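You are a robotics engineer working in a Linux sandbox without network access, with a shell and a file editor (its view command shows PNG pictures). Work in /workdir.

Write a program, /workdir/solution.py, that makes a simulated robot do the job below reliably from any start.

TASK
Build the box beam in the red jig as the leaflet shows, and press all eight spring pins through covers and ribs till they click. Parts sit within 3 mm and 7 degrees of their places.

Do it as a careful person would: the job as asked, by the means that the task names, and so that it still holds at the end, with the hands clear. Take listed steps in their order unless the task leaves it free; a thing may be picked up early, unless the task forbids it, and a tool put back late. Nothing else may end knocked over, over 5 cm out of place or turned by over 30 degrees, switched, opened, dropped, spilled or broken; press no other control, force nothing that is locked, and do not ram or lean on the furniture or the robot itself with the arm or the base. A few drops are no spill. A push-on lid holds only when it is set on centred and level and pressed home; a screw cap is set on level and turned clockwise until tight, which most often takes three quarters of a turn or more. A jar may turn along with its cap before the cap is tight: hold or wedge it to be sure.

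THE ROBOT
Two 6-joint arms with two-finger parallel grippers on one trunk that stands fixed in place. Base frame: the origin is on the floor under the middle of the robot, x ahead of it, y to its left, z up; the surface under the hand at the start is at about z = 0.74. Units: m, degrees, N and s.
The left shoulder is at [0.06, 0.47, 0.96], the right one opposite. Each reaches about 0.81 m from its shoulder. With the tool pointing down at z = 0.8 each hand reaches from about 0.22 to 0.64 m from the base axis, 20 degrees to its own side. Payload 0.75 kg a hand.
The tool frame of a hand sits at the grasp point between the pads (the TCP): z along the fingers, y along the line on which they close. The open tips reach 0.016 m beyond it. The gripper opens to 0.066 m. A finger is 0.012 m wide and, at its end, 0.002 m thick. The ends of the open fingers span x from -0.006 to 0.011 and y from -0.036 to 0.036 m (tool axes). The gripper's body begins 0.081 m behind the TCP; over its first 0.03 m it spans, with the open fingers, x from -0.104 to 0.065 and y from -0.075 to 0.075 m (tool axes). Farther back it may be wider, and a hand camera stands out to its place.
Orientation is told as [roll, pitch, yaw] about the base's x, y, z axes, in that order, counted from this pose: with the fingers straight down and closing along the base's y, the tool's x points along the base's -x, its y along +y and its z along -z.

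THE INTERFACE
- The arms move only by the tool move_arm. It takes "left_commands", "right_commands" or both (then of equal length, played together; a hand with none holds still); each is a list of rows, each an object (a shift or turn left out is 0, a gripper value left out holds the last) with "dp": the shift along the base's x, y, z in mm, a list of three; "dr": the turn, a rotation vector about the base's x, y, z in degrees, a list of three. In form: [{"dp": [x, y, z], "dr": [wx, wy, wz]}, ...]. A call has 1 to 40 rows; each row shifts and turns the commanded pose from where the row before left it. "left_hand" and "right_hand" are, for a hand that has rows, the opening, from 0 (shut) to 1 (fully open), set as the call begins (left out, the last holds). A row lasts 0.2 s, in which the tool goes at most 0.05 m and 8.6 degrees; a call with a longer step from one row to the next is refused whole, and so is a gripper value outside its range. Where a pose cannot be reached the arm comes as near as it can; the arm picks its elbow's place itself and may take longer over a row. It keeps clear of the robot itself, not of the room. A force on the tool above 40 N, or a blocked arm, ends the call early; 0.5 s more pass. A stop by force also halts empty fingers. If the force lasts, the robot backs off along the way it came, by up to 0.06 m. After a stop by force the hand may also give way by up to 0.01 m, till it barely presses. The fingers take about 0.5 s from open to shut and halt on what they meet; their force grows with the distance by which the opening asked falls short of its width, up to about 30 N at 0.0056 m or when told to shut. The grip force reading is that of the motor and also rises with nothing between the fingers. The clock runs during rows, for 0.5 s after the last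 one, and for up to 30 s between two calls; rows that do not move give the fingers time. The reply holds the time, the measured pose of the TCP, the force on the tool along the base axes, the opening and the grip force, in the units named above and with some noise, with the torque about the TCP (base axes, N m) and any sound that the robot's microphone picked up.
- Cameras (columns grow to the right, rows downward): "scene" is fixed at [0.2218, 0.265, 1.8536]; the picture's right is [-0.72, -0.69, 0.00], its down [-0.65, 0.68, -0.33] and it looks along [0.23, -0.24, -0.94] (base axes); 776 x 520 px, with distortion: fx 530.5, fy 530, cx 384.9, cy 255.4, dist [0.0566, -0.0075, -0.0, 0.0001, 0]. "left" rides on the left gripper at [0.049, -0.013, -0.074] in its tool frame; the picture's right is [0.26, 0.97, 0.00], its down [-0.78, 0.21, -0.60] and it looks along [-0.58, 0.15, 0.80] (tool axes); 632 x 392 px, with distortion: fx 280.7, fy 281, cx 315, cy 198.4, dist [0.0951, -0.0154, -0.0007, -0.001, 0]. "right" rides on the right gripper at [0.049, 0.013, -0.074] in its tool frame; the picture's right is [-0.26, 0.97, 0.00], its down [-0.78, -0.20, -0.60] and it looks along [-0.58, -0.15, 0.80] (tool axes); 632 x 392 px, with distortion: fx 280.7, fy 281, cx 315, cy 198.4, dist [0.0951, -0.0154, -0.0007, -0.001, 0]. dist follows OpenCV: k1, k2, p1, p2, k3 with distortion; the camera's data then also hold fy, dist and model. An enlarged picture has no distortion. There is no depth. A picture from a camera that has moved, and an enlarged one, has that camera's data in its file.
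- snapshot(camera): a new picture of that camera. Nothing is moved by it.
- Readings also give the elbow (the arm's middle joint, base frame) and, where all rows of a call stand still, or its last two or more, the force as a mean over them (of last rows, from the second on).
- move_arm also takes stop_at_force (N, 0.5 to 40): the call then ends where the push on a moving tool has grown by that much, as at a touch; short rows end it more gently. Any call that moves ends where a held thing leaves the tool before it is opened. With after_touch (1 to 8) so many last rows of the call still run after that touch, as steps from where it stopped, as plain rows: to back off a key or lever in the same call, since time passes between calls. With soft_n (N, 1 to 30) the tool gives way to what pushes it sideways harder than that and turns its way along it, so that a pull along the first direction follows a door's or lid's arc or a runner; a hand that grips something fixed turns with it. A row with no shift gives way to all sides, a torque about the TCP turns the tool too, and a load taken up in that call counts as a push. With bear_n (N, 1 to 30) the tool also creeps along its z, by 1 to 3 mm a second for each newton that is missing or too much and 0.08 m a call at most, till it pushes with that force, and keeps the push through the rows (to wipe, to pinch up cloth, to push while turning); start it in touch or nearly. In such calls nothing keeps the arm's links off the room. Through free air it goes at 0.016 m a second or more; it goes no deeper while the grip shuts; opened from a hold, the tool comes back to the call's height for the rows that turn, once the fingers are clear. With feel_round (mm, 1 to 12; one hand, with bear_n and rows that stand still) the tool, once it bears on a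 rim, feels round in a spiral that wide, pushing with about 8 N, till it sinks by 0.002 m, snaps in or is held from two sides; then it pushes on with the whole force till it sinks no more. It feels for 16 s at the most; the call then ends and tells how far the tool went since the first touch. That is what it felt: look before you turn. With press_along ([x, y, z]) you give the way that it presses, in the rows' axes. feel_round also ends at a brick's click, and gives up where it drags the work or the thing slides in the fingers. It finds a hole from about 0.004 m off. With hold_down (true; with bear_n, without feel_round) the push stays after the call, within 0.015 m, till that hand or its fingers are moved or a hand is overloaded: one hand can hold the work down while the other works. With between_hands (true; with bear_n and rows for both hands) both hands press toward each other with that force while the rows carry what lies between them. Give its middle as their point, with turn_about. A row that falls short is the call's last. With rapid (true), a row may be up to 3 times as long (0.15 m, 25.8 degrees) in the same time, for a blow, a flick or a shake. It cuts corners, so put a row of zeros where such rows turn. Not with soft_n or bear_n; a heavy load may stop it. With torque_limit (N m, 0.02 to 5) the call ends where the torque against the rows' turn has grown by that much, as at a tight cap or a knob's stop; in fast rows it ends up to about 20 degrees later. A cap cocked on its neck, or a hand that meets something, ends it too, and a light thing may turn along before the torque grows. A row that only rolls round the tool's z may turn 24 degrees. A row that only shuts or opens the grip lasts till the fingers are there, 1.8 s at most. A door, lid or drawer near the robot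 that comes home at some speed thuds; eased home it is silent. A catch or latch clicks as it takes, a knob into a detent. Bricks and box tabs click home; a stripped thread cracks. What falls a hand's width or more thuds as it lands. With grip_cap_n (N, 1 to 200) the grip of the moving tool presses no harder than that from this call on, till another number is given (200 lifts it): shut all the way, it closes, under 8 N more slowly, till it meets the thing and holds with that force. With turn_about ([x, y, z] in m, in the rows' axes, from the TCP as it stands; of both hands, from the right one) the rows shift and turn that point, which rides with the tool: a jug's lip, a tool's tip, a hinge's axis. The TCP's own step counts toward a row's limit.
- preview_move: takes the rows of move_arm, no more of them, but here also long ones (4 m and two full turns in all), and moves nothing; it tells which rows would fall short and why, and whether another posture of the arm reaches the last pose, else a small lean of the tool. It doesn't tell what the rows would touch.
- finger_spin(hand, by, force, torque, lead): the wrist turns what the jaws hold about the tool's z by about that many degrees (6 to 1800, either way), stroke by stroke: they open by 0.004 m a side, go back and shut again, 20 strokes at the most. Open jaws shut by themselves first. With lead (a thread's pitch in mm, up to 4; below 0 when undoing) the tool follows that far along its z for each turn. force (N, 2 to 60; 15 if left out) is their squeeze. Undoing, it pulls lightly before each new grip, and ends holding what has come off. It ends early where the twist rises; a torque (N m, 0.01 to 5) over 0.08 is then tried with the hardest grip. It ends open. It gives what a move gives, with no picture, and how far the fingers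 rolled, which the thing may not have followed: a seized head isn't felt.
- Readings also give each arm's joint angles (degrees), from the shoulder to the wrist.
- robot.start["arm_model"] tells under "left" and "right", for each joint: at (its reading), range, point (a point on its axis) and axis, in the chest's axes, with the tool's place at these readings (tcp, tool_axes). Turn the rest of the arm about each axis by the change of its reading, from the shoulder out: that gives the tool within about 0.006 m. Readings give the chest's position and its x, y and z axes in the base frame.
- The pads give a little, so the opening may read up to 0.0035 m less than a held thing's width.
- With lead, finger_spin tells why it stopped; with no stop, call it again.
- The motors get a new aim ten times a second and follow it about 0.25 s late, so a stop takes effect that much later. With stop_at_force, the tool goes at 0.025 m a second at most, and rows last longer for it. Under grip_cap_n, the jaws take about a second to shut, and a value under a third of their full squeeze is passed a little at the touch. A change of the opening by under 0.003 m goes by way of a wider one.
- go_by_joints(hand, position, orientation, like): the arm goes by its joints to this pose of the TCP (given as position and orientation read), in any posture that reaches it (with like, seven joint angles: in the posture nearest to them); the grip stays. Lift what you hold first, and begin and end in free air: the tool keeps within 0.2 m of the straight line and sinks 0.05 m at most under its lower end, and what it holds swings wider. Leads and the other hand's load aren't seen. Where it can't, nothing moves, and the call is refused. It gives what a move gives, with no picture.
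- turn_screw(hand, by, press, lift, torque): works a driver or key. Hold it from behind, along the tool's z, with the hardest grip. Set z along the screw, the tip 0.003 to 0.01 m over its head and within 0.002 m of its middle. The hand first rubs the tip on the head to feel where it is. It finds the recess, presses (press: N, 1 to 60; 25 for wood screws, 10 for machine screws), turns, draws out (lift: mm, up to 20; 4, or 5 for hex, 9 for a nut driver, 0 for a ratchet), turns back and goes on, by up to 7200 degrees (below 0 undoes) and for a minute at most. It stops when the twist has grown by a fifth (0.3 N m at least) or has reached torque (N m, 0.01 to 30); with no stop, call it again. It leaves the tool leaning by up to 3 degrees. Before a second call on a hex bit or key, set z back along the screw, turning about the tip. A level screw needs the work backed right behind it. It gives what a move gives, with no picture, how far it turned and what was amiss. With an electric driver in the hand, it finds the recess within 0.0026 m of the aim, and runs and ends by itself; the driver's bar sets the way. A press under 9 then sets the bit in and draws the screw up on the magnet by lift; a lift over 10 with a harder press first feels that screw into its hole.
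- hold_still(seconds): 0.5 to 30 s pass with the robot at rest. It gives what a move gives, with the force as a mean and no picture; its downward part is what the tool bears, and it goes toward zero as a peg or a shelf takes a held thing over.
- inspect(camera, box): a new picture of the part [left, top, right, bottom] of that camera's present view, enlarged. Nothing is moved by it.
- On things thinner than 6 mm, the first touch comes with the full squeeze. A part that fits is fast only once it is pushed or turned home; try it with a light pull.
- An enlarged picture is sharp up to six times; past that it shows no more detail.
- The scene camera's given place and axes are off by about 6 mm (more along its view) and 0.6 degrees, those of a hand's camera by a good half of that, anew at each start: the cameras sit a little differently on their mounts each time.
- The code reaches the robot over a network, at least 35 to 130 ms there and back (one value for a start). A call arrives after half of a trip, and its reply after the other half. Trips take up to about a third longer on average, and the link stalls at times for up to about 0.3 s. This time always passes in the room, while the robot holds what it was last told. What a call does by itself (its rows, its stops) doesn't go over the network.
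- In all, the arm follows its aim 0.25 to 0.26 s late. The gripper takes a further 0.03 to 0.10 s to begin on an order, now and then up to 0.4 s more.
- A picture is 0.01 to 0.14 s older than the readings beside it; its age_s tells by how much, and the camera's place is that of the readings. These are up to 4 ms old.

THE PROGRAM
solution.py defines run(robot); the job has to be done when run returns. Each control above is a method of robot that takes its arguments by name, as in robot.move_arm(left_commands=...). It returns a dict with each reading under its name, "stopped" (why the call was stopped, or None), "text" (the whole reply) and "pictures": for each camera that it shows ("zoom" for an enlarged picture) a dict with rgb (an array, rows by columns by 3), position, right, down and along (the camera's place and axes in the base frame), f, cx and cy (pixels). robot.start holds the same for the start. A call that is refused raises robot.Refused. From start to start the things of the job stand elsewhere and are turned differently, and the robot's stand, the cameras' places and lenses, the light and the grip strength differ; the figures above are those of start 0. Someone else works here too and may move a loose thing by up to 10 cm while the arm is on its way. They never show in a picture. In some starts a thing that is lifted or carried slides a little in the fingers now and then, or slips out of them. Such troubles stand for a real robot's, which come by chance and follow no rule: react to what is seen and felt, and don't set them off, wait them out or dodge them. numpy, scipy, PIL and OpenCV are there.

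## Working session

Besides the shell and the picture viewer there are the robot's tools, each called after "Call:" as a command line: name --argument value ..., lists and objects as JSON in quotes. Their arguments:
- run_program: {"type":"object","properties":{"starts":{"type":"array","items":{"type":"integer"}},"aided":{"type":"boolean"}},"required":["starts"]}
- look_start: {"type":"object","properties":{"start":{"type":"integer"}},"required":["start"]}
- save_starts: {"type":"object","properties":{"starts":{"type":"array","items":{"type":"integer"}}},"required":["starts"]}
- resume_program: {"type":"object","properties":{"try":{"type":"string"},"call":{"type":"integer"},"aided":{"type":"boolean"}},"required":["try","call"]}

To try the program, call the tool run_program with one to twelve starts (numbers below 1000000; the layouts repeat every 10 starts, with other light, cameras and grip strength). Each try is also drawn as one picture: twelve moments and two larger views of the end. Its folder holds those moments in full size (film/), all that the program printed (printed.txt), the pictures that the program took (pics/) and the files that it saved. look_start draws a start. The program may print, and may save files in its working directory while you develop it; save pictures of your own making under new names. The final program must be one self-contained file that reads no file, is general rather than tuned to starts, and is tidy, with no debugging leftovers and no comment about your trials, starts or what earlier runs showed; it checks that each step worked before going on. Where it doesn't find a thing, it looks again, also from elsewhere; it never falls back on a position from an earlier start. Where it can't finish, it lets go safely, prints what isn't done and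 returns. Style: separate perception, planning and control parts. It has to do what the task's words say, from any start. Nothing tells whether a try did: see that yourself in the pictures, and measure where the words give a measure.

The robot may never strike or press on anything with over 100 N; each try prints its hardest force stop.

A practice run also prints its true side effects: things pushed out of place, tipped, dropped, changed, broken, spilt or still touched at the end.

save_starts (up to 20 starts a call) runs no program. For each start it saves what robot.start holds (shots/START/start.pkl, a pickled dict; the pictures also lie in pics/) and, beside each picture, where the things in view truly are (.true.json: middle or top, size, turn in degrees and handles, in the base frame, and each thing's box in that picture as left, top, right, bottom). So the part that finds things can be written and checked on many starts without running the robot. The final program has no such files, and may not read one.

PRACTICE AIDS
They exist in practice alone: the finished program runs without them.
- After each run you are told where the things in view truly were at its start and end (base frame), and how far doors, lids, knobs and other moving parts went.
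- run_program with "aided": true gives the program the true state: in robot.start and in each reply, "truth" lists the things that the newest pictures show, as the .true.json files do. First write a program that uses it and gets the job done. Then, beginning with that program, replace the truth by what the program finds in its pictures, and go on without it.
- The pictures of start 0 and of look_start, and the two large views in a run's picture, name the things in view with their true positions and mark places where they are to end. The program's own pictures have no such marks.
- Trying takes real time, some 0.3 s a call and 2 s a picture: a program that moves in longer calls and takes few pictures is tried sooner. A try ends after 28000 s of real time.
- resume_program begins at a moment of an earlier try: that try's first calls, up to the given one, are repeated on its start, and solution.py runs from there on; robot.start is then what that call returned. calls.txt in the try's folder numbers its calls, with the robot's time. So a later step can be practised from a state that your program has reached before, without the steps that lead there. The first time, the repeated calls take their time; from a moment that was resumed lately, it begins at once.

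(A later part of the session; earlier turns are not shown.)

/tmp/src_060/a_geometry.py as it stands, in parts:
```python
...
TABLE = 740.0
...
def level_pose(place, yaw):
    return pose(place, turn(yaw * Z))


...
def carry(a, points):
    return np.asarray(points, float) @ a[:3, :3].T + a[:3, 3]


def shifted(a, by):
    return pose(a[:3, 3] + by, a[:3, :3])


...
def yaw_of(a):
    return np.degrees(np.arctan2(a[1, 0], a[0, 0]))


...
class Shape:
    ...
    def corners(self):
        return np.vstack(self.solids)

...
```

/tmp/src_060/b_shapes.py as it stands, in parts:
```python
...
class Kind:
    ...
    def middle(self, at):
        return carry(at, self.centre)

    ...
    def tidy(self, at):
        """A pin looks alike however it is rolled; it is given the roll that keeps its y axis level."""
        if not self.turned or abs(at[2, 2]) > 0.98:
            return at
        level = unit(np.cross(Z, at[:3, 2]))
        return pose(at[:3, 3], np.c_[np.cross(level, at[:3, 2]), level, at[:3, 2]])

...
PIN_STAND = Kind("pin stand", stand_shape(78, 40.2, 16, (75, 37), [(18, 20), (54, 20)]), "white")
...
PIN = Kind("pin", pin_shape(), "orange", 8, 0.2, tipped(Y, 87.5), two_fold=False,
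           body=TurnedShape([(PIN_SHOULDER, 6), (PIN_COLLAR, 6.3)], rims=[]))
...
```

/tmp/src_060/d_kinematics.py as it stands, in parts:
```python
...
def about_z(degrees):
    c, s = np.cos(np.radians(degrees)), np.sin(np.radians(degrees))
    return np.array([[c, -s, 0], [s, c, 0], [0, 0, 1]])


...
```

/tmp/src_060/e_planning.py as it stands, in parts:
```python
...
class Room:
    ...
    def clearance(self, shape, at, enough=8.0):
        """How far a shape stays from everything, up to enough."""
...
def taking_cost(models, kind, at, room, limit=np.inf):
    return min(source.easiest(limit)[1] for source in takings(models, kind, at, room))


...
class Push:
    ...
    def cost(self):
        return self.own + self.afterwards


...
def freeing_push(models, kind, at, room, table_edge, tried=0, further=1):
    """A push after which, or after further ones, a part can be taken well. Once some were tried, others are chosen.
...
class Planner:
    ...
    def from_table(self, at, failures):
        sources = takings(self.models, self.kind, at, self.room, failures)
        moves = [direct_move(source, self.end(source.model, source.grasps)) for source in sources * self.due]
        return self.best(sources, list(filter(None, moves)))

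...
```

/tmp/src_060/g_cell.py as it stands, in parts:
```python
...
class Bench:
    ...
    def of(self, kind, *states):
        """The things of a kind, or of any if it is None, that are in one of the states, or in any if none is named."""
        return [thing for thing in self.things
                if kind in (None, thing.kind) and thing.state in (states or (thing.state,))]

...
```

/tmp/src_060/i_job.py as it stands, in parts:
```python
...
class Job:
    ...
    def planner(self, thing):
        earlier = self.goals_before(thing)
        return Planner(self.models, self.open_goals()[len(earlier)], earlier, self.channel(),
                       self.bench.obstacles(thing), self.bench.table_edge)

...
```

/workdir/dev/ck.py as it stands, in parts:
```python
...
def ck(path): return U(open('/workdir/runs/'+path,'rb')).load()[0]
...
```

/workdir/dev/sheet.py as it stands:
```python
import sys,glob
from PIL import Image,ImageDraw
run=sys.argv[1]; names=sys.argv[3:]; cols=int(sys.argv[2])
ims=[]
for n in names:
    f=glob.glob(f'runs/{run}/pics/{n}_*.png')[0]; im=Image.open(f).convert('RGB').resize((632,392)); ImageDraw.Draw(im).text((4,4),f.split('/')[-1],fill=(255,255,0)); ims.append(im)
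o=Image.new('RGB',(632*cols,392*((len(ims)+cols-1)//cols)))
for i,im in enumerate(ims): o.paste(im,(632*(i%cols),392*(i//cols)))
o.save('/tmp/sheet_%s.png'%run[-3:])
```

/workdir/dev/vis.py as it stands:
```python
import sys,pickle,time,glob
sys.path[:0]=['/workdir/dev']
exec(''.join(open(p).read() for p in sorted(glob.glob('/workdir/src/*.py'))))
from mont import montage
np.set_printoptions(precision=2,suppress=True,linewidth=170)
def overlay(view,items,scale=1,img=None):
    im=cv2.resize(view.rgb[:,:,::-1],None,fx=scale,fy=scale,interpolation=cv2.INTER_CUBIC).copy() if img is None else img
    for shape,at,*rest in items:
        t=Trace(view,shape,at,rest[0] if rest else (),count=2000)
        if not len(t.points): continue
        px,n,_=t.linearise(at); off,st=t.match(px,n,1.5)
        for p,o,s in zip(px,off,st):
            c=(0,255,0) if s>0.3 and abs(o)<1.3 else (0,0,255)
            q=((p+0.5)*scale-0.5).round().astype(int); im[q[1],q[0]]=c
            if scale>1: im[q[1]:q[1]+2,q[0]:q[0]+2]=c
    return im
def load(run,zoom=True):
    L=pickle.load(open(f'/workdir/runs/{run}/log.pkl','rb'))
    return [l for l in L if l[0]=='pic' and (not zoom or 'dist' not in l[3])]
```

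View /tmp/sheet_172.png

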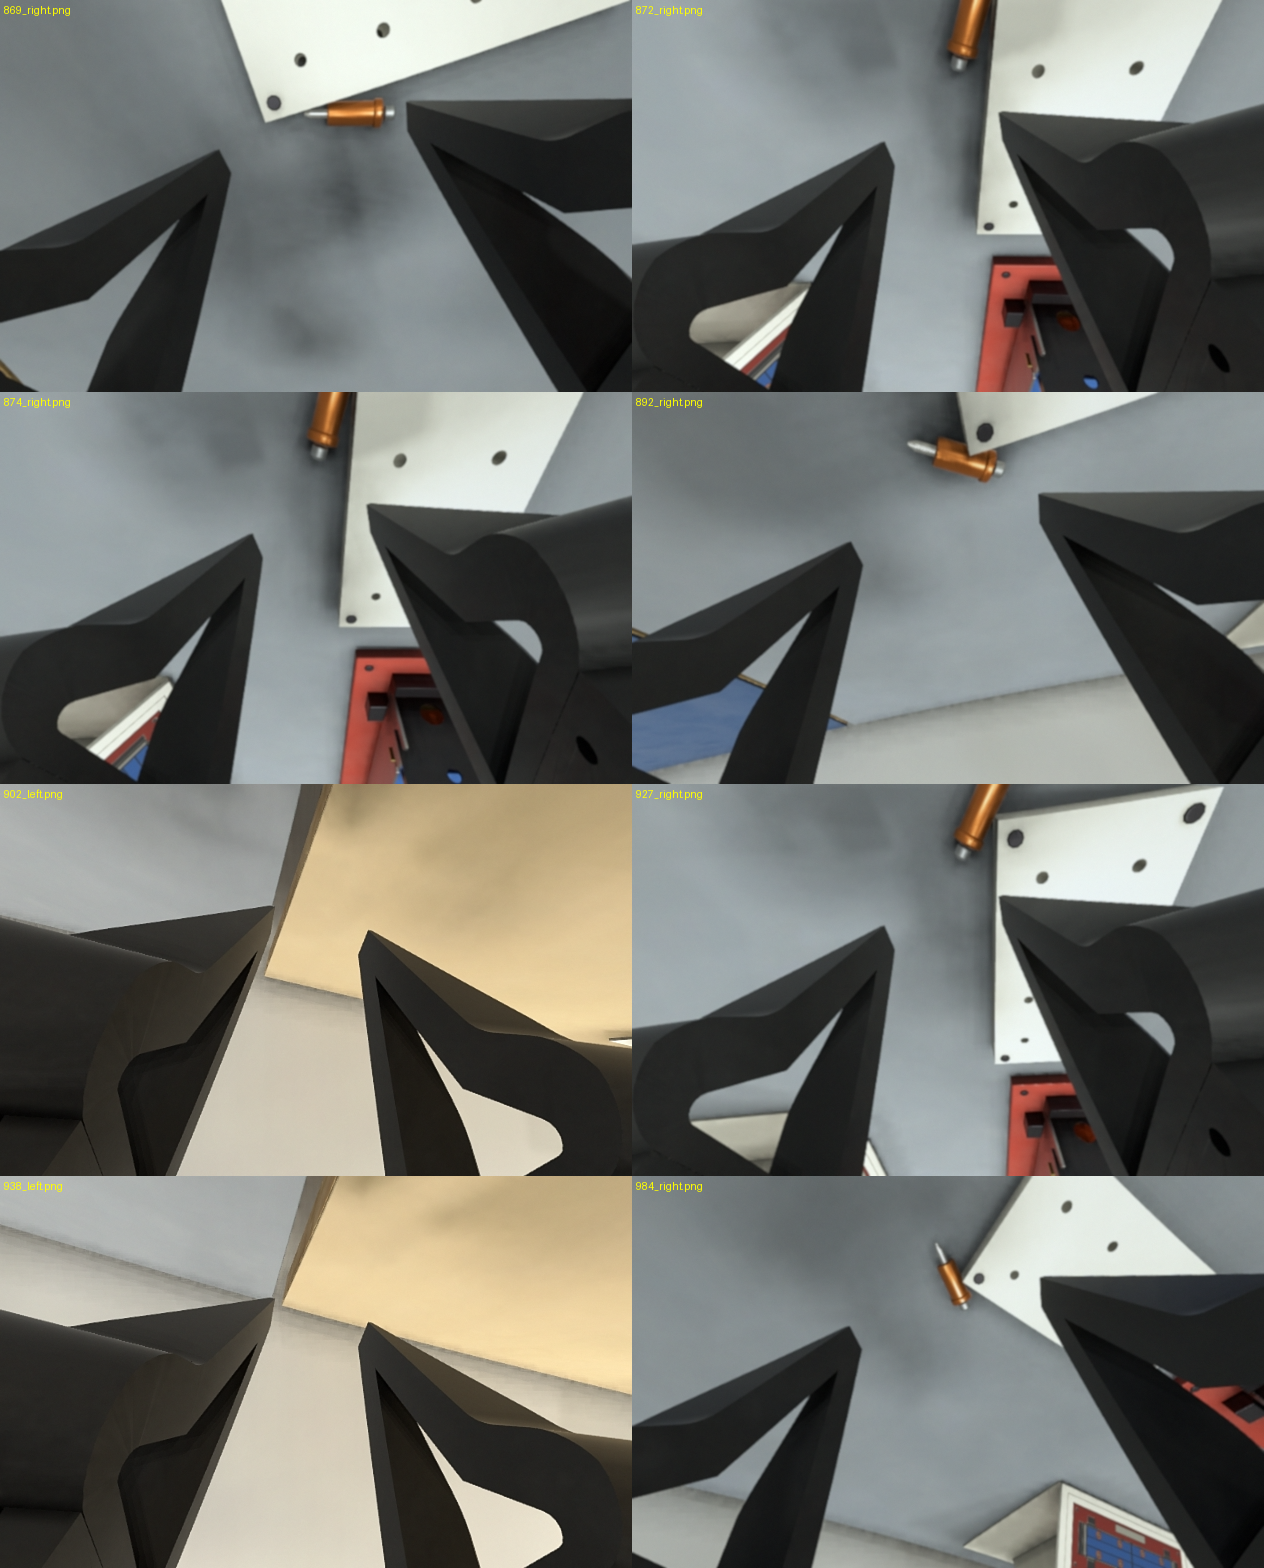

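```bash
cd /workdir; cat dev/lean.py | head -60; ls runs/058_start162/*.pkl runs/057_start152/*.pkl; sed -n 1,60p src/c2_survey.py; grep -n -A45 '^class Kind' src/b_shapes.py
```

```text
from ck import *
def leans(run):
    f=open('/workdir/runs/%s/lean.pkl'%run,'rb'); out=[]
    while True:
        try: n,(png,fo,mid,cam,scr),things,idx,place,reach,truth=U(f).load()
        except EOFError: return out
        v=View(dict(f=fo,cx=mid[0],cy=mid[1],rgb=cv2.imdecode(png,1)),cam); v.screens=scr
        out.append(dict(n=n,view=v,things=things,thing=things[idx],place=place,reach=reach,truth=truth))
runs/057_start152/ck_114.pkl
runs/057_start152/ck_140.pkl
runs/057_start152/ck_183.pkl
runs/057_start152/ck_228.pkl
runs/057_start152/ck_261.pkl
runs/057_start152/ck_290.pkl
runs/057_start152/ck_340.pkl
runs/057_start152/ck_374.pkl
runs/057_start152/ck_425.pkl
runs/057_start152/ck_44.pkl
runs/057_start152/ck_452.pkl
runs/057_start152/ck_477.pkl
runs/057_start152/ck_508.pkl
runs/057_start152/ck_542.pkl
runs/057_start152/ck_571.pkl
runs/057_start152/ck_634.pkl
runs/057_start152/ck_681.pkl
runs/057_start152/ck_722.pkl
runs/057_start152/ck_87.pkl
runs/057_start152/fits.pkl
runs/057_start152/moves.pkl
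runs/058_start162/ck_113.pkl
runs/058_start162/ck_139.pkl
runs/058_start162/ck_191.pkl
runs/058_start162/ck_241.pkl
runs/058_start162/ck_274.pkl
runs/058_start162/ck_305.pkl
runs/058_start162/ck_376.pkl
runs/058_start162/ck_408.pkl
runs/058_start162/ck_45.pkl
runs/058_start162/ck_460.pkl
runs/058_start162/ck_487.pkl
runs/058_start162/ck_516.pkl
runs/058_start162/ck_562.pkl
runs/058_start162/ck_590.pkl
runs/058_start162/ck_625.pkl
runs/058_start162/ck_670.pkl
runs/058_start162/ck_738.pkl
runs/058_start162/ck_806.pkl
runs/058_start162/ck_88.pkl
runs/058_start162/fits.pkl
runs/058_start162/moves.pkl


def top_view(views, low, high, grain):
    """Pictures from one viewpoint, joined into one that looks straight down on a patch of the table."""
    eye = views[0].camera[:3, 3]
    size = np.ceil((np.asarray(high) - low) / grain).astype(int)
    picture = {"f": (eye[2] - TABLE) / grain, "cx": (eye[0] - low[0]) / grain, "cy": (high[1] - eye[1]) / grain,
               "rgb": np.zeros((size[1], size[0], 3), np.uint8)}
    top = View(picture, pose(eye, np.diag([1.0, -1.0, -1.0])))
    top.seen = np.zeros(size[::-1], bool)
    for view in views:
        inside = np.pad(np.ones(view.size[::-1] - 6, np.uint8), 3)
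        part, inside = (cv2.warpPerspective(image, top.warp_to(view), size, flags=way | cv2.WARP_INVERSE_MAP)
                        for image, way in ((view.rgb, cv2.INTER_CUBIC), (inside, cv2.INTER_NEAREST)))
        top.rgb[inside > 0] = part[inside > 0]
        top.seen |= inside > 0
    return top


def from_above(view, place, reach):
    """A hand's picture as a top view of the table round a place, without the fingers."""
    top = top_view([view], place[:2] - reach, place[:2] + reach, 0.8)
    top.screens = view.screens
    top.seen &= cv2.dilate(silhouette(top, *view.screens[0]), np.ones((15, 15))) == 0
    return top


def tones(view):
    """A picture's hue, saturation and brightness, once the table's colour is taken as a grey of brightness 1."""
    rgb = cv2.GaussianBlur(view.rgb, (0, 0), 1.0).astype(np.float32)
    samples = rgb[::8, ::8][view.seen[::8, ::8]]
    dull = samples[(np.ptp(samples, axis=1) < 0.3 * samples.max(1)) & (samples.max(1) > 60)]
    table = np.median(dull if len(dull) > 50 else samples, axis=0)
    balanced = rgb * np.sqrt(table.mean() / table).astype(np.float32)
    hue, saturation, value = cv2.split(cv2.cvtColor(balanced, cv2.COLOR_RGB2HSV))
    return hue, saturation, value / table.mean()


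def colour_masks(view):
    """Where the picture has each of the colours that the things show from above."""
    hue, saturation, value = tones(view)
    masks = {
        "red": ((hue < 12) | (hue > 345)) & (saturation > 0.45) & (value > 0.5),
        "orange": (hue > 13) & (hue < 36) & (saturation > 0.5) & (value > 0.3),
        "gold": (hue > 38) & (hue < 70) & (saturation > np.where(value > 1.4, 0.08, 0.22)) & (value > 0.3),
        "blue": (hue > 200) & (hue < 235) & (saturation > 0.33) & (value > 0.4),
        "white": (saturation < 0.2) & (value > 1.3),
    }
    small = cv2.resize((value * 80).clip(0, 255).astype(np.uint8), None, fx=0.06, fy=0.06)
    ground = cv2.resize(cv2.medianBlur(small, 21), view.size) / np.float32(80)
    marked = (np.abs(value - ground) > 0.2) & (saturation < 0.3)
    masks["plain"] = cv2.morphologyEx(marked.astype(np.uint8), cv2.MORPH_CLOSE, np.ones((9, 9))) > 0
    masks["dark"] = (value < 0.82 * ground) & (saturation < 0.4)
    return {name: mask & view.seen for name, mask in masks.items()}


def shade_mask(view, kind):
    """Where the picture has a small part's colour, in the light or in the shade."""
    hue, saturation, value = tones(view)
    if kind is BAFFLE:
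128:class Kind:
129-    """A sort of thing. Its rests are the ways it can lie on the table, its twins the turns that leave it alike.
130-
131-    Its body is the part of it that has its colour. Its clarity is the least share of its edges that a picture shows.
132-    """
133-
134-    def __init__(self, name, shape, colour, count=1, weight=0.0, rests=(np.eye(4),), two_fold=True, body=None):
135-        self.name, self.shape, self.colour, self.count, self.weight = name, shape, colour, count, weight
136-        self.body, self.turned = body or shape, isinstance(shape, TurnedShape)
137-        self.twins = [np.eye(4)] + [level_pose((0, 0, 0), 180)] * two_fold
138-        self.rests = []
139-        for rest in rests:
140-            corners = carry(rest, shape.corners())
141-            self.rests.append(shifted(rest, -np.r_[(corners.min(0) + corners.max(0))[:2] / 2, corners[:, 2].min()]))
142-        self.centre = (shape.corners().min(0) + shape.corners().max(0)) / 2
143-        self.radius = np.linalg.norm(shape.corners() - self.centre, axis=1).max()
144-        self.clarity = 0.33 if self.turned else 0.4
145-
146-    def middle(self, at):
147-        return carry(at, self.centre)
148-
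149-    def apart(self, one, other):
150-        return np.linalg.norm(self.middle(one) - self.middle(other))
151-
152-    def tidy(self, at):
153-        """A pin looks alike however it is rolled; it is given the roll that keeps its y axis level."""
154-        if not self.turned or abs(at[2, 2]) > 0.98:
155-            return at
156-        level = unit(np.cross(Z, at[:3, 2]))
157-        return pose(at[:3, 3], np.c_[np.cross(level, at[:3, 2]), level, at[:3, 2]])
158-
159-    def agree(self, one, other):
160-        """Whether two poses are the same but for the play that a part has in its place."""
161-        corners = self.shape.corners() * ([0, 0, 1] if self.turned else 1)
162-        return bool((np.abs(carry(one, corners) - carry(other, corners)) < [3.5, 3.5, 2.0]).all())
163-
164-    def flips(self, at):
165-        """The pose, and those turned over about its middle, which have much the same outline."""
166-        return [at] + [at @ pose(self.centre, turn(180 * axis)) @ pose(-self.centre) for axis in (X, Y, Z)]
167-
168-    def twist(self, one, other):
169-        """The least angle by which one pose has to turn to look like the other."""
170-        if self.turned:
171-            return angle_between(one[:3, 2], other[:3, 2])
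172-        return min(np.linalg.norm(gap(one @ twin, other)[3:]) for twin in self.twins)
173-
```

```bash
cd /workdir; python3 dev/sheet.py 060_start172 2 923 925 960 962 964 974; sed -n 60,192p src/c2_survey.py; sed -n 216,330p src/c2_survey.py
```

```text
    if kind is BAFFLE:
        return (value < 0.6) & (saturation < 0.4)
    low, high = {RIB: (26, 70), COVER: (200, 235), PIN: (13, 36)}[kind]
    least = {RIB: np.where(value > 1.4, 0.12, 0.25), COVER: 0.33, PIN: 0.5}[kind]
    return (hue > low) & (hue < high) & (saturation > least) & (value > 0.12)


def silhouette(view, shape, at, size=None, origin=0, shrink=1):
    image = np.zeros(view.size[::-1] if size is None else size[::-1], np.uint8)
    for solid in shape.solids:
        corners = (view.project(carry(at, solid)) - origin) / shrink
        cv2.fillConvexPoly(image, cv2.convexHull(np.rint(8 * corners).clip(-1e6, 1e6).astype(np.int32)), 1, shift=3)
    return image


def outline_matches(view, mask, kind, pixel, reach, rests):
    """Resting poses near a pixel whose silhouettes cover the mask best, as (overlap, pose), the best first."""
    place = view.on_level(pixel, TABLE + 8) - 8 * Z
    scale = view.f / np.linalg.norm(place - view.camera[:3, 3])
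    radius = max(np.linalg.norm(carry(rest, kind.shape.corners()), axis=1).max() for rest in rests) * scale * 1.3
    shrink = max(1.0, radius / 50)
    half, spare = int(radius / shrink) + 4, int(reach * scale / shrink) + 1
    origin = view.project(place) - half * shrink
    warp = np.c_[shrink * np.eye(2), origin - spare * shrink]
    patch = cv2.warpAffine(mask.astype(np.uint8), warp, (2 * (half + spare),) * 2,
                           flags=cv2.INTER_NEAREST | cv2.WARP_INVERSE_MAP).astype(np.float32)
    matches = []
    for rest in rests:
        upright = len(kind.twins) > 1 and abs(rest[2, 2]) > 0.99
        for yaw in range(0, 180 if upright else 360, 6 if radius > 100 * scale else 12):
            at = level_pose(place, yaw) @ rest
            inside = silhouette(view, kind.shape, at, (2 * half, 2 * half), origin, shrink).astype(np.float32)
            rim = cv2.dilate(inside, np.ones((7, 7))) - inside
            _, overlap, _, best = cv2.minMaxLoc(cv2.matchTemplate(patch, inside - 0.7 * rim, cv2.TM_CCORR))
            moved = view.on_level(view.project(place) + (np.array(best) - spare) * shrink, TABLE)
            matches.append((overlap / max(inside.sum(), 1), shifted(at, moved - place)))
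    return sorted(matches, key=lambda match: -match[0])


def ground_under(points, things):
    """The height of the table, or of what stands on it, at these points. Each thing is a (shape, pose)."""
    ground = np.full(len(points), TABLE)
    for shape, at in things:
        outline = carry(at, shape.corners())[:, :2]
        over = ((points[:, :2] > outline.min(0)) & (points[:, :2] < outline.max(0))).all(1)
        if over.any():
            ground[over] = np.maximum(ground[over], shape.heights(at, points[over, :2]))
    return ground


def buried(kind, at, things):
    """How deep a thing in this pose would stick in the table or in the things on it; its very rim doesn't count."""
    ridges = kind.shape.ridges()
    inner = np.maximum(np.ptp(ridges, axis=0) / 2 - 2.5, 0)
    points = carry(at, ridges.clip(kind.centre - inner, kind.centre + inner))
    ground = ground_under(points, [(shape, there) for shape, there in things if shape is not RACK.shape])
    return (ground - carry(at, ridges)[:, 2]).max()


def rise_clear(kind, at, sight, things):
    """How far a thing has to come up along the line of sight to lie on the table and its things, not in them."""
    rise = 0
    while rise < 90 and (depth := buried(kind, shifted(at, rise * sight), things)) > 1.5:
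        rise += min(depth, 5)
    return rise


def lay_pin(eye, at, things):
    """A pin seen in this pose from the eye, as it would lie on the table and on the jig or the beam under it."""
    along = np.array([0, 4, 9, PIN_SHOULDER, 18, 24, 30, 35.4, PIN_COLLAR, PIN_LENGTH]) - 25
    radii = np.array([0.7, 2.1, 2.1, 6, 6, 6, 6, 7, 7, 3.5])
    middle, heading = carry(at, 25 * Z), unit(at[:3, 2] * [1, 1, 0])
    slopes = np.radians(np.arange(-30, 31, 1.5))[:, None]
    for _ in range(2):
        ground = ground_under(middle + along[:, None] * heading, things)
        ground = np.where(ground > ground.min() + 13, ground.min(), ground)
        heights = (ground + radii * np.cos(slopes) - along * np.sin(slopes)).max(1)
        middle = middle + (eye - middle) * (heights.min() - middle[2]) / (eye[2] - middle[2])
    axis = heading * np.cos(slopes[heights.argmin()]) + Z * np.sin(slopes[heights.argmin()])
    level = np.cross(Z, heading)
    return pose(middle - 25 * axis, np.c_[np.cross(level, axis), level, axis])


def resting_doubt(kind, at, shift, yaw):
    """Doubt about a thing on the table. A pin may lean on something, so its height and slope are less sure."""
    if kind is not PIN:
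        return doubt((shift, shift, 1.0), (0.5, 0.5, yaw))
    leaning = abs(PIN.middle(at)[2] - TABLE - 6.3) > 1.2
    return doubt((shift, shift, 1 + 2 * leaning), (2 + 6 * leaning, 2 + 6 * leaning, yaw), lever=-22 * at[:3, 2])


def resting_guesses(view, mask, kind, pixel, reach, rests, most):
    """Some distinct ones of the resting poses whose silhouettes match, as (overlap, pose)."""
    guesses = []
    for overlap, guess in outline_matches(view, mask, kind, pixel, reach, rests):
        if overlap < 0.2 or len(guesses) >= most:
            break
        if all(np.linalg.norm(gap(guess, other)[3:]) > 25 for _, other in guesses):
            guesses.append((overlap, guess))
            if kind is PIN:
                guesses.append((overlap, guess @ pose((0, 0, 51), turn(180 * X))))
    return guesses


def likeliest_blob(view, mask, kind, rests):
    """The mask's patch most like the thing in size: its pixels, middle and radius (mm); None if all are small."""
    middle = view.on_level(view.size / 2, TABLE)
    area = silhouette(view, kind.shape, pose(middle) @ rests[0]).sum()
    _, labels, stats, centres = cv2.connectedComponentsWithStats(mask.astype(np.uint8))
    sizes = stats[1:, cv2.CC_STAT_AREA] / area
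    if not (sizes > 0.15).any():
        return None
    blob = 1 + np.argmin(np.where(sizes > 0.15, np.abs(np.log(sizes)), np.inf))
    radius = stats[blob, 2:4].max() * np.linalg.norm(middle - view.camera[:3, 3]) / view.f / 2
    return labels == blob, centres[blob], min(radius, 150)


def colour_guesses(view, mask, kind):
    blob = likeliest_blob(view, mask, kind, kind.rests)
    return [guess for _, guess in resting_guesses(view, mask, kind, *blob[1:], kind.rests, 8)] if blob else []


def best_resting_fit(view, mask, kind, pixel, reach, rests, screens):
    """The best fit of a thing that rests near a pixel, trying the poses whose silhouettes match; None if none does."""
    fits = []
    for overlap, guess in resting_guesses(view, mask, kind, pixel, reach, rests, 2 + 2 * (len(rests) > 1)):
        guess = lay_pin(view.camera[:3, 3], guess, screens) if kind is PIN else guess
        part = view.round_about(kind.shape, guess, 25)
        fits.append(fit_shape([part], kind.shape, guess, resting_doubt(kind, guess, 4, 7), screens, 3))
        fits[-1].merit += 0.25 * overlap
    return max(fits, key=lambda fit: fit.merit, default=None)


def square_view(f, side, camera):
    middle = (side - 1) / 2
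    return View({"f": f, "cx": middle, "cy": middle, "rgb": np.zeros((side, side, 3), np.uint8)}, camera)


@functools.lru_cache(maxsize=None)
def aspects(kind, side):
    """Poses about the origin that show a kind from all round, and its small silhouettes in them as seen along z."""
    tilts = np.degrees(np.arccos(np.linspace(-1, 1, 20 if kind is PIN else 260)))
    poses = [pose(rotation=about_y(tilt) @ about_z(137.5 * k)) @ pose(-kind.centre) for k, tilt in enumerate(tilts)]
    view = square_view(2 * side * 200 / kind.radius, 4 * side, pose(-200 * Z))
    images = [silhouette(view, kind.body, at).astype(np.float32) for at in poses]
    return poses, np.array([cv2.resize(image, (side, side), interpolation=cv2.INTER_AREA).ravel() for image in images])


def tumbled_guesses(view, weights, kind, pixel, most=20, side=28, spare=5):
    """Distinct poses, however turned, whose silhouettes take in most of the weights round a pixel."""
    eye, (poses, outlines) = view.camera[:3, 3], aspects(kind, side)
    sight, weights = unit(view.on_level(pixel, TABLE) - eye), cv2.GaussianBlur(weights, (0, 0), 1.8)
    facing = turn(unit(np.cross(Z, sight) + 1e-6 * X) * angle_between(Z, sight))
    options, guesses = [], []
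    for height, roll in itertools.product((12, 32, 50, 66, 80), range(0, 360, 10)):
        distance = max(eye[2] - TABLE - height, 40) / -sight[2]
        close = square_view(side / 2 * distance / kind.radius, side + 2 * spare, pose(eye, facing @ about_z(roll)))
        patch = cv2.warpPerspective(weights, close.warp_to(view), close.size,
                                    flags=cv2.INTER_LINEAR | cv2.WARP_INVERSE_MAP)
        windows = np.lib.stride_tricks.sliding_window_view(patch, (side, side))
        scores = outlines @ windows.reshape(-1, side * side).T / close.f ** 2
        for k in np.argsort(-scores.max(1))[:12]:
            row, column = np.subtract(np.unravel_index(scores[k].argmax(), windows.shape[:2]), spare) / close.f
            options.append((scores[k].max(), close.camera @ shifted(poses[k], distance * np.array([column, row, 1]))))
    for _, guess in sorted(options, key=lambda option: -option[0])[:500]:
        if len(guesses) < most and all(kind.twist(guess, other) > 22 for other in guesses):
            guesses.append(guess)
    return guesses


def tumbled_fits(view, weights, kind, place, reach, screens):
    """Fits of a part that may lie any way up, at the thickest patches of its colour within reach of a place."""
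    radius = kind.radius * view.f / np.linalg.norm(place - view.camera[:3, 3])
    thickness = cv2.GaussianBlur(np.maximum(weights, 0), (0, 0), radius / 5, borderType=cv2.BORDER_CONSTANT)
    pixels = np.indices(view.size).T
    thickness[np.linalg.norm(view.on_level(pixels, place[2]) - place, axis=-1) > reach] = 0
    fits = []
    for _ in range(3):
        _, thickest, _, pixel = cv2.minMaxLoc(thickness)
        if thickest < 0.35:
            break
        thickness[np.linalg.norm(pixels - pixel, axis=-1) < radius] = 0
        for guess in tumbled_guesses(view, weights, kind, pixel):
            sight = unit(view.camera[:3, 3] - kind.middle(guess))
            if kind is PIN:
                part, depth, guess = view, 5, shifted(guess, rise_clear(kind, guess, sight, screens) * sight)
            else:
                part, depth = view.round_about(kind.shape, guess, 30), 10
            spread = doubt(2.5, 7, lever=guess[:3, 3] - kind.middle(guess)) + doubt_along(sight, depth)
            fits.append(fit_shape([part], kind.shape, guess, spread, screens, 3))
    return [fit for fit in fits if -12 < buried(kind, fit.at, screens) < 25]


def colour_match(view, weights, kind, at):
    """How well a silhouette agrees with the patch of colour that it lies on, from 0 to 1."""
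    inside = silhouette(view, kind.body, at)
    rim = (cv2.dilate(inside, np.ones((17, 17))) > 0) & (cv2.dilate(inside, np.ones((5, 5))) == 0)
    colour, inside = np.maximum(weights, 0), (inside > 0) & (weights != 0)
    return colour[inside].sum() / (inside.sum() + colour[rim].sum() + 1)


def find_resting(view, mask, kind, rests=None, screens=()):
    """All things of a kind that rest on the table where the mask shows their colour, as fits, the best first."""
    rests, mask, fits = rests or kind.rests, mask.copy(), []
    for _ in range(3 * kind.count + 8):
        blob = likeliest_blob(view, mask, kind, rests)
        if blob is None:
            break
        spent, fit = blob[0], best_resting_fit(view, mask, kind, *blob[1:], rests, screens)
        if fit and fit.support > 0.3:
            fits.append(fit)
            covered = cv2.dilate(silhouette(view, kind.shape, fit.at), np.ones((7, 7))) > 0
            spent = covered if (covered & spent).sum() > 0.04 * covered.sum() else spent
        mask &= ~spent
    fits.sort(key=lambda fit: -fit.merit)
    return [fit for k, fit in enumerate(fits) if not any(kind.overlap(fit.at, other.at) for other in fits[:k])]


def find_leaflet(view, masks):
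    _, labels, stats, _ = cv2.connectedComponentsWithStats(masks["white"].astype(np.uint8))
    for blob in 1 + np.argsort(-stats[1:, cv2.CC_STAT_AREA])[:3]:
        places = view.on_level(np.argwhere(labels == blob)[::5, ::-1], TABLE)
        foot = places[places[:, 0] < places[:, 0].min() + 70]
        if np.ptp(foot[:, 1]) > 300 and foot[:, 0].min() > 500:
            guess = pose((foot[:, 0].min() + 10, (foot[:, 1].min() + foot[:, 1].max()) / 2, TABLE))
            return fit_shape([view], LEAFLET.shape, guess, doubt((12, 15, 1), (0.5, 2, 5))).at
    return None


def find_table_edge(view):
    """The x of the table's near edge in a top view: the farthest line that runs along most of the picture."""
    across = cv2.dilate(np.abs(view.slopes()[0]).max(2), np.ones((1, 13), np.uint8))
    rows = view.size[1]
    strength = np.percentile(across[rows // 5:-rows // 5], 30, axis=0)
    places = view.on_level(np.c_[np.arange(view.size[0]), np.full(view.size[0], rows / 2)], TABLE)[:, 0]
    return max(places[(strength > 0.9) & (places < 380)], default=290.0)
```

View /tmp/sheet_172.png

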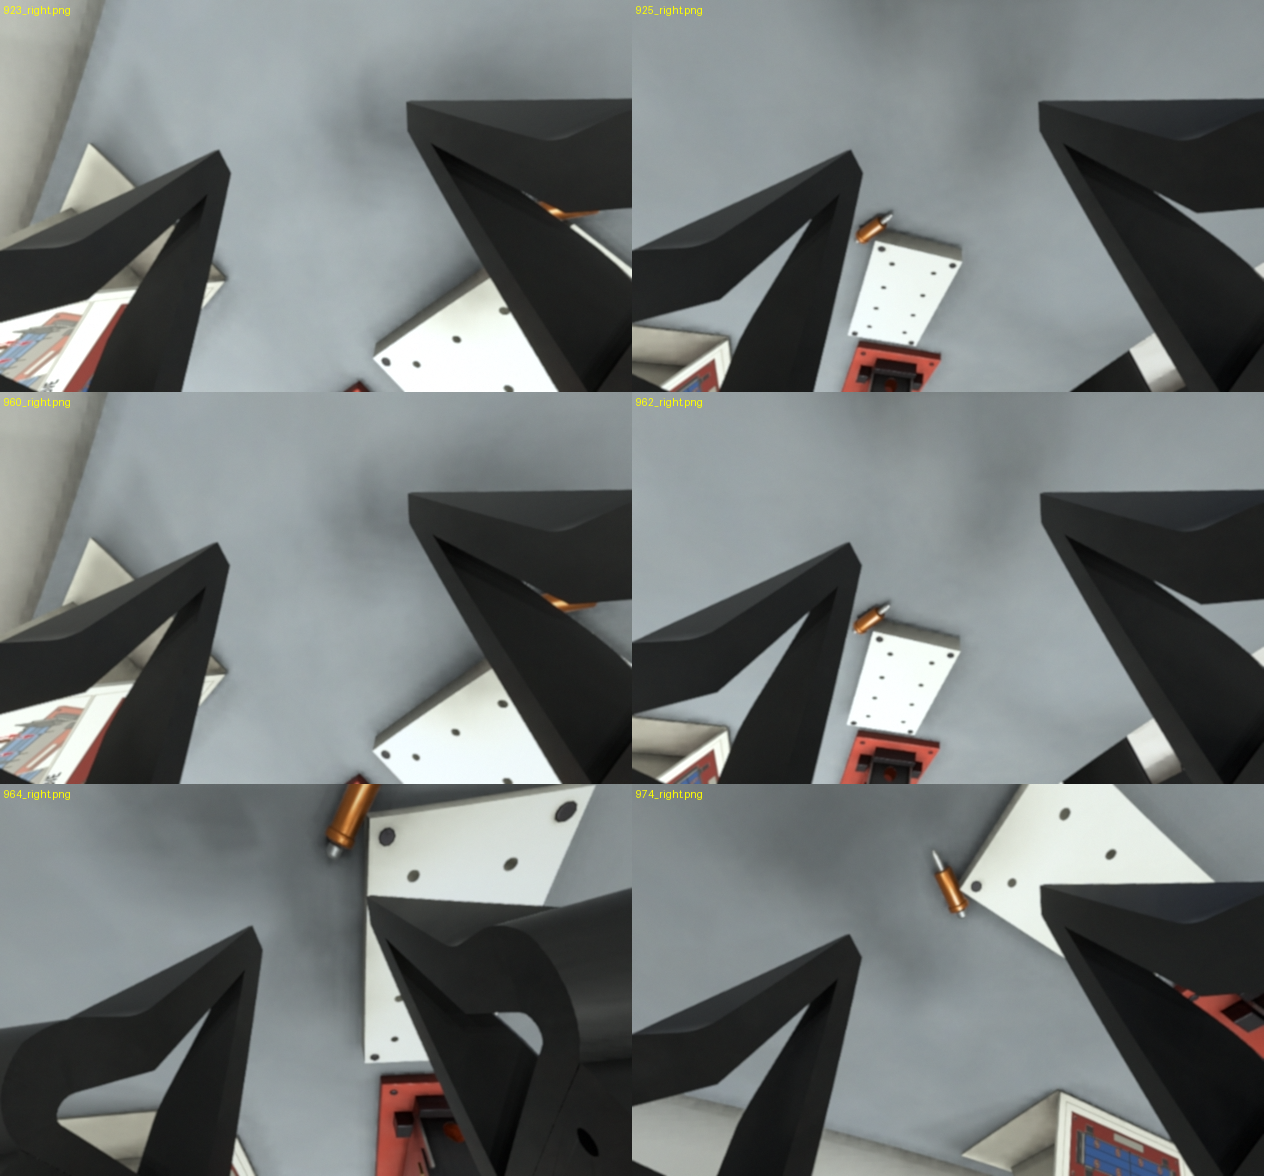

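```bash
cd /workdir; cat dev/ck.py; cat > dev/c172.py <<'E'
from lean import *
import time
job,k=ck('058_start162/ck_806.pkl')
b=job.bench
for t in b.things: print(t.kind.name,t.state,t.kind.middle(t.at).round(),round(yaw_of(t.at)))
pin=[t for t in b.of(PIN) if t.state!='set'][0]
stand=b.of(PIN_STAND)[0]
print(carry(stand.at,PIN_STAND.shape.corners()).round().tolist())
for dx,dy,yaw in [(0,0,0),(-2,2,0),(-3,3,0),(2,-2,0),(0,0,8),(0,0,-8)]:
  for base in (60,):
    at=level_pose((579+dx,-403+dy,TABLE),base+yaw)@PIN.rests[0]
    at=PIN.tidy(at); pin.at=at; pin.state='loose'
    room=b.room(pin); t0=time.time()
    print('axis',at[:3,2].round(2),'clear %.1f'%room.clearance(PIN.shape,at,10),'take %.1f'%taking_cost(job.models,PIN,at,room),end=' ')
    m=job.planner(pin).from_table(at,4)
    print('move',m and (round(m.cost,1),m.twist,m.grasp.width,m.grasp.point),end=' ')
    p=freeing_push(job.models,PIN,at,room,b.table_edge,1)
    print('push',p and (round(p.cost(),1),p.way.round()),'%.0fs'%(time.time()-t0),flush=True)
E
cd dev; timeout 280 python3 -u c172.py
```

```text
from vis import *
exec(open('/workdir/dev/tail.py').read())
SPY[0]=object()
def ck(path): return U(open('/workdir/runs/'+path,'rb')).load()[0]
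def fits(run):
    f=open('/workdir/runs/%s/fits.pkl'%run,'rb'); out=[]
    while True:
        try: n,who,name,vs,shape,guess,spread,screens,at=U(f).load()
        except EOFError: return out
        views=[]
        for png,fo,mid,cam,scr in vs:
            v=View(dict(f=fo,cx=mid[0],cy=mid[1],rgb=cv2.imdecode(png,1)),cam); v.screens=scr; views.append(v)
        out.append(dict(n=n,who=who,name=name,view=v,views=views,shape=shape,guess=guess,spread=spread,screens=screens,at=at))Traceback (most recent call last):
  File "/workdir/dev/c172.py", line 3, in <module>
    job,k=ck('058_start162/ck_806.pkl')
    ^^^^^
TypeError: cannot unpack non-iterable Job object
```

```bash
cd /workdir/dev; sed -i 's/^job,k=ck/job=ck/' c172.py; timeout 280 python3 -u c172.py
```

```text
leaflet fixed [803.  41. 871.] 0
jig fixed [505. -34. 751.] 90
pin stand fixed [ 540. -313.  748.] 90
rack fixed [543. 245. 751.] 90
baffle set [505.  93. 785.] 90
baffle set [505. -35. 785.] 90
baffle set [ 506. -163.  785.] -90
channel set [505. -35. 773.] 90
rib set [505.  60. 771.] -90
rib set [505.  -2. 771.] 90
rib set [ 506. -130.  771.] 90
rib set [505. -68. 771.] -90
cover set [505. -99. 798.] -90
cover set [505.  29. 798.] -90
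pin set [521.  59. 803.] 18
pin set [522.  -1. 803.] 6
pin set [ 522. -129.  803.] -6
pin set [522. -69. 803.] -6
pin set [488.  59. 803.] 18
pin set [ 489. -129.  803.] -6
pin set [489.  -1. 803.] -6
pin set [489. -69. 803.] -6Traceback (most recent call last):
  File "/workdir/dev/c172.py", line 6, in <module>
    pin=[t for t in b.of(PIN) if t.state!='set'][0]
        ~~~~~~~~~~~~~~~~~~~~~~~~~~~~~~~~~~~~~~~~^^^
IndexError: list index out of range
```

```bash
cd /workdir/dev; cat > c172.py <<'E'
from lean import *
import time
job=ck('058_start162/ck_738.pkl')
b=job.bench
pin=[t for t in b.of(PIN) if t.state!='set'][0]
stand=b.of(PIN_STAND)[0]
c=carry(stand.at,PIN_STAND.shape.corners()); corner=c[np.argmax(c[:,0]-c[:,1])]; print(corner)
for gapmm,yaw,z in [(1,60,28),(0,60,28),(-1,60,28),(-2.5,60,28),(0,50,28),(0,60,33),(-1,66,24)]:
    ax=about_z(yaw)[:,0]; out=about_z(yaw-90)[:,0]
    for base in (yaw,yaw+180):
        at=PIN.tidy(level_pose((0,0,TABLE),base)@PIN.rests[0])
        if at[:3,2]@ax>0: break
    at=shifted(at,(corner+(6+gapmm)*out-carry(at,z*Z))*[1,1,0]); pin.at=at; pin.state='loose'
    room=b.room(pin); t0=time.time()
    print(gapmm,yaw,z,PIN.middle(at).round(),'clear %.1f'%room.clearance(PIN.shape,at,10),'take %.1f'%taking_cost(job.models,PIN,at,room),end=' ')
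    m=job.planner(pin).from_table(at,4)
    print('move',m and (round(m.cost,1),m.twist,m.grasp.width,m.grasp.point),end=' ')
    p=freeing_push(job.models,PIN,at,room,b.table_edge,1)
    print('push',p and (round(p.cost(),1),p.way.round()),'%.0fs'%(time.time()-t0),flush=True)
E
timeout 280 python3 -u c172.py
```

```text
[ 577.73 -392.25  739.88]
1 60 28 [ 581. -401.  746.] clear 1.0 take 1.5 move (np.float64(1.9), array([0, 0]), 45.0, array([ 0. , -1.5, 22.5])) push (np.float64(2.2), array([46., 36.,  0.])) 1s
0 60 28 [ 580. -400.  746.] clear 0.0 take 1.5 move (np.float64(1.9), array([0, 0]), 45.0, array([ 0. , -1.5, 22.5])) push (np.float64(2.4), array([ -5., -39.,   0.])) 1s
-1 60 28 [ 579. -400.  746.] clear -0.9 take 1.5 move (np.float64(1.9), array([0, 0]), 45.0, array([ 0. , -1.5, 22.5])) push (np.float64(2.6), array([ -5., -39.,   0.])) 1s
-2.5 60 28 [ 578. -399.  746.] clear -2.4 take 1.5 move (np.float64(1.9), array([0, 0]), 45.0, array([ 0. , -1.5, 22.5])) push (np.float64(3.4), array([ -8., -58.,   0.])) 3s
0 50 28 [ 579. -400.  746.] clear 0.1 take 1.5 move (np.float64(1.8), array([0, 0]), 45.0, array([ 0. , -1.5, 22.5])) push (np.float64(2.2), array([-12., -37.,   0.])) 2s
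0 60 33 [ 578. -404.  746.] clear 0.1 take 1.5 move (np.float64(1.9), array([0, 0]), 45.0, array([ 0. , -1.5, 22.5])) push (np.float64(3.2), array([ -5., -39.,   0.])) 3s
-1 66 24 [ 582. -396.  746.] clear -0.9 take 1.5 move (np.float64(1.9), array([0, 0]), 45.0, array([ 0. , -1.5, 22.5])) push (np.float64(2.3), array([ -2., -59.,   0.])) 2s
```

```bash
cd /workdir/dev; cat vis.py | head -30; sed -n 1,53p ../src/c1_fitting.py; sed -n 165,182p ../src/c1_fitting.py; sed -n 172,196p ../src/b_shapes.py; grep -n -A16 'def stand_shape' ../src/b_shapes.py
```

```text
import sys,pickle,time,glob
sys.path[:0]=['/workdir/dev']
exec(''.join(open(p).read() for p in sorted(glob.glob('/workdir/src/*.py'))))
from mont import montage
np.set_printoptions(precision=2,suppress=True,linewidth=170)
def overlay(view,items,scale=1,img=None):
    im=cv2.resize(view.rgb[:,:,::-1],None,fx=scale,fy=scale,interpolation=cv2.INTER_CUBIC).copy() if img is None else img
    for shape,at,*rest in items:
        t=Trace(view,shape,at,rest[0] if rest else (),count=2000)
        if not len(t.points): continue
        px,n,_=t.linearise(at); off,st=t.match(px,n,1.5)
        for p,o,s in zip(px,off,st):
            c=(0,255,0) if s>0.3 and abs(o)<1.3 else (0,0,255)
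            q=((p+0.5)*scale-0.5).round().astype(int); im[q[1],q[0]]=c
            if scale>1: im[q[1]:q[1]+2,q[0]:q[0]+2]=c
    return im
def load(run,zoom=True):
    L=pickle.load(open(f'/workdir/runs/{run}/log.pkl','rb'))
    return [l for l in L if l[0]=='pic' and (not zoom or 'dist' not in l[3])]

# ======================================================================================
# PERCEPTION: pictures, and shapes fitted to their edges
# ======================================================================================


class View:
    """A picture without distortion, with its camera's pose (x right, y down, z along the view)."""

    DIRECTIONS = 8

    def __init__(self, picture, camera=None):
        self.f, self.middle = picture["f"], np.array([picture["cx"], picture["cy"]])
        self.rgb = picture["rgb"]
        if "dist" in picture:
            lens = np.array([[self.f, 0, picture["cx"]], [0, picture["fy"], picture["cy"]], [0, 0, 1]])
            plain = np.array([[self.f, 0, picture["cx"]], [0, self.f, picture["cy"]], [0, 0, 1]])
            maps = cv2.initUndistortRectifyMap(lens, np.array(picture["dist"]), None, plain,
                                               self.rgb.shape[1::-1], cv2.CV_32FC1)
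            self.rgb = cv2.remap(self.rgb, *maps, cv2.INTER_LINEAR, borderMode=cv2.BORDER_REPLICATE)
        self.size = np.array(self.rgb.shape[1::-1])
        self.camera = told_camera(picture) if camera is None else camera
        self.screens, self.seen = [], np.ones(self.size[::-1], bool)
        self._slopes, self._maps = None, {}

    def lens(self):
        return np.array([[self.f, 0, self.middle[0]], [0, self.f, self.middle[1]], [0, 0, 1]])

    def warp_to(self, other):
        """The map from this picture's pixels to those of another from the same viewpoint."""
        return other.lens() @ other.camera[:3, :3].T @ self.camera[:3, :3] @ np.linalg.inv(self.lens())

    def round_about(self, shape, at, margin):
        """The part of the picture that shows a shape, with a margin in pixels."""
        pixels = self.project(carry(at, shape.corners()))
        low = np.clip(pixels.min(0) - margin, 0, self.size - 32).astype(int)
        high = np.clip(pixels.max(0) + margin, low + 32, self.size).astype(int)
        part = View({"f": self.f, "cx": self.middle[0] - low[0], "cy": self.middle[1] - low[1],
                     "rgb": self.rgb[low[1]:high[1], low[0]:high[0]]}, self.camera)
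        part.screens = self.screens
        return part

    def box_round(self, shape, at, zoom):
        """The box of an enlarged picture that has a shape in its middle."""
        pixels = self.project(carry(at, shape.corners())).clip(0, self.size)
        size = self.size * np.clip(((np.ptp(pixels, axis=0) + 30) / self.size).max(), 1 / zoom, 1)
        corner = np.clip((pixels.min(0) + pixels.max(0) - size) / 2, 0, self.size - size)
        return np.r_[corner, corner + size].astype(int).tolist()

    def project(self, points):
        local = carry(inverse(self.camera), points)
        return self.middle + self.f * local[..., :2] / np.maximum(local[..., 2:], 1.0)


class Fit:
    """A fitted pose, its covariance, and the share of its edges (0 to 1) that the pictures bear out.

    Its firmness is that share for the direction of shift that is borne out least.
    """

    def __init__(self, at, spread, support=0.0, firmness=0.0, points=0):
        self.at, self.spread, self.support, self.firmness, self.points = at, spread, support, firmness, points
        self.merit = (2 * support + firmness) / 3

    def shows(self, kind, expected=None):
        """Whether a thing of that kind is there. It takes less to believe that of one that is where expected."""
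        unmoved = expected is not None and kind.apart(self.at, expected) < 3.5
        least = kind.clarity * (0.83 if unmoved else 1)
        return self.support > 0.6 or self.support > least and self.firmness > 0.72 * least

    def differs_from(self, other):
        return min(np.linalg.norm(gap(one @ twin, other)[3:]) for twin in self.twins)

    def alike(self, one, other):
        """Whether two poses are the same but for what two looks from different sides may differ by."""
        return self.apart(one, other) < 10 and self.twist(one, other) < (24 if self.turned else 14)

    def lies_flat(self, at):
        """Whether a pose is one of its rests on the table."""
        return any(angle_between(at[2, :3], rest[2, :3]) < 4
                   and abs(self.middle(at)[2] - self.middle(rest)[2] - TABLE) < 2.5 for rest in self.rests)

    def resemble(self, one, other):
        """Whether two poses on the table could be taken for each other from afar."""
        return self.apart(one, other) < 9 and abs(np.sin(np.radians(gap(one, other)[5]))) < 0.2

    def overlap(self, one, other):
        """Whether two poses are too near each other to belong to two things."""
        return self.apart(one, other) < 0.8 * np.ptp(self.shape.corners(), axis=0).min() + 1


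def tipped(axis, *angles):
    return [pose(rotation=turn(angle * axis)) for angle in angles]


JIG = Kind("jig", jig_shape(), "red", two_fold=False)
93:def stand_shape(half_length, half_width, height, bolt, holes=()):
94-    """A plain block bolted to the table: the baffles' rack, or the pins' stand."""
95-    shape = box_shape((-half_length, -half_width, 0), (half_length, half_width, height))
96-    for signs in itertools.product((1, -1), repeat=2):
97-        shape.ring(np.multiply(signs, bolt), 3.4, 2, height + 0.5)
98-        for hole in holes:
99-            shape.ring(np.multiply(signs, hole), 2.6, 2, height)
100-    return shape
101-
102-
103-def fingers_shape(width):
104-    """The fingers as their own camera sees them, in the tool's frame."""
105-    shape, half = Shape(), width / 2 - 0.1
106-    for side in (1, -1):
107-        tip = np.array([(7.5, half, 16), (7.5, half + 1.5, 16),
108-                        (-2.5, half + 1.5, 16), (-2.5, half, 16)]) * [1, side, 1]
109-        root = np.array([(18, half + 3.7, -34), (18.5, half + 20.6, -34),
```

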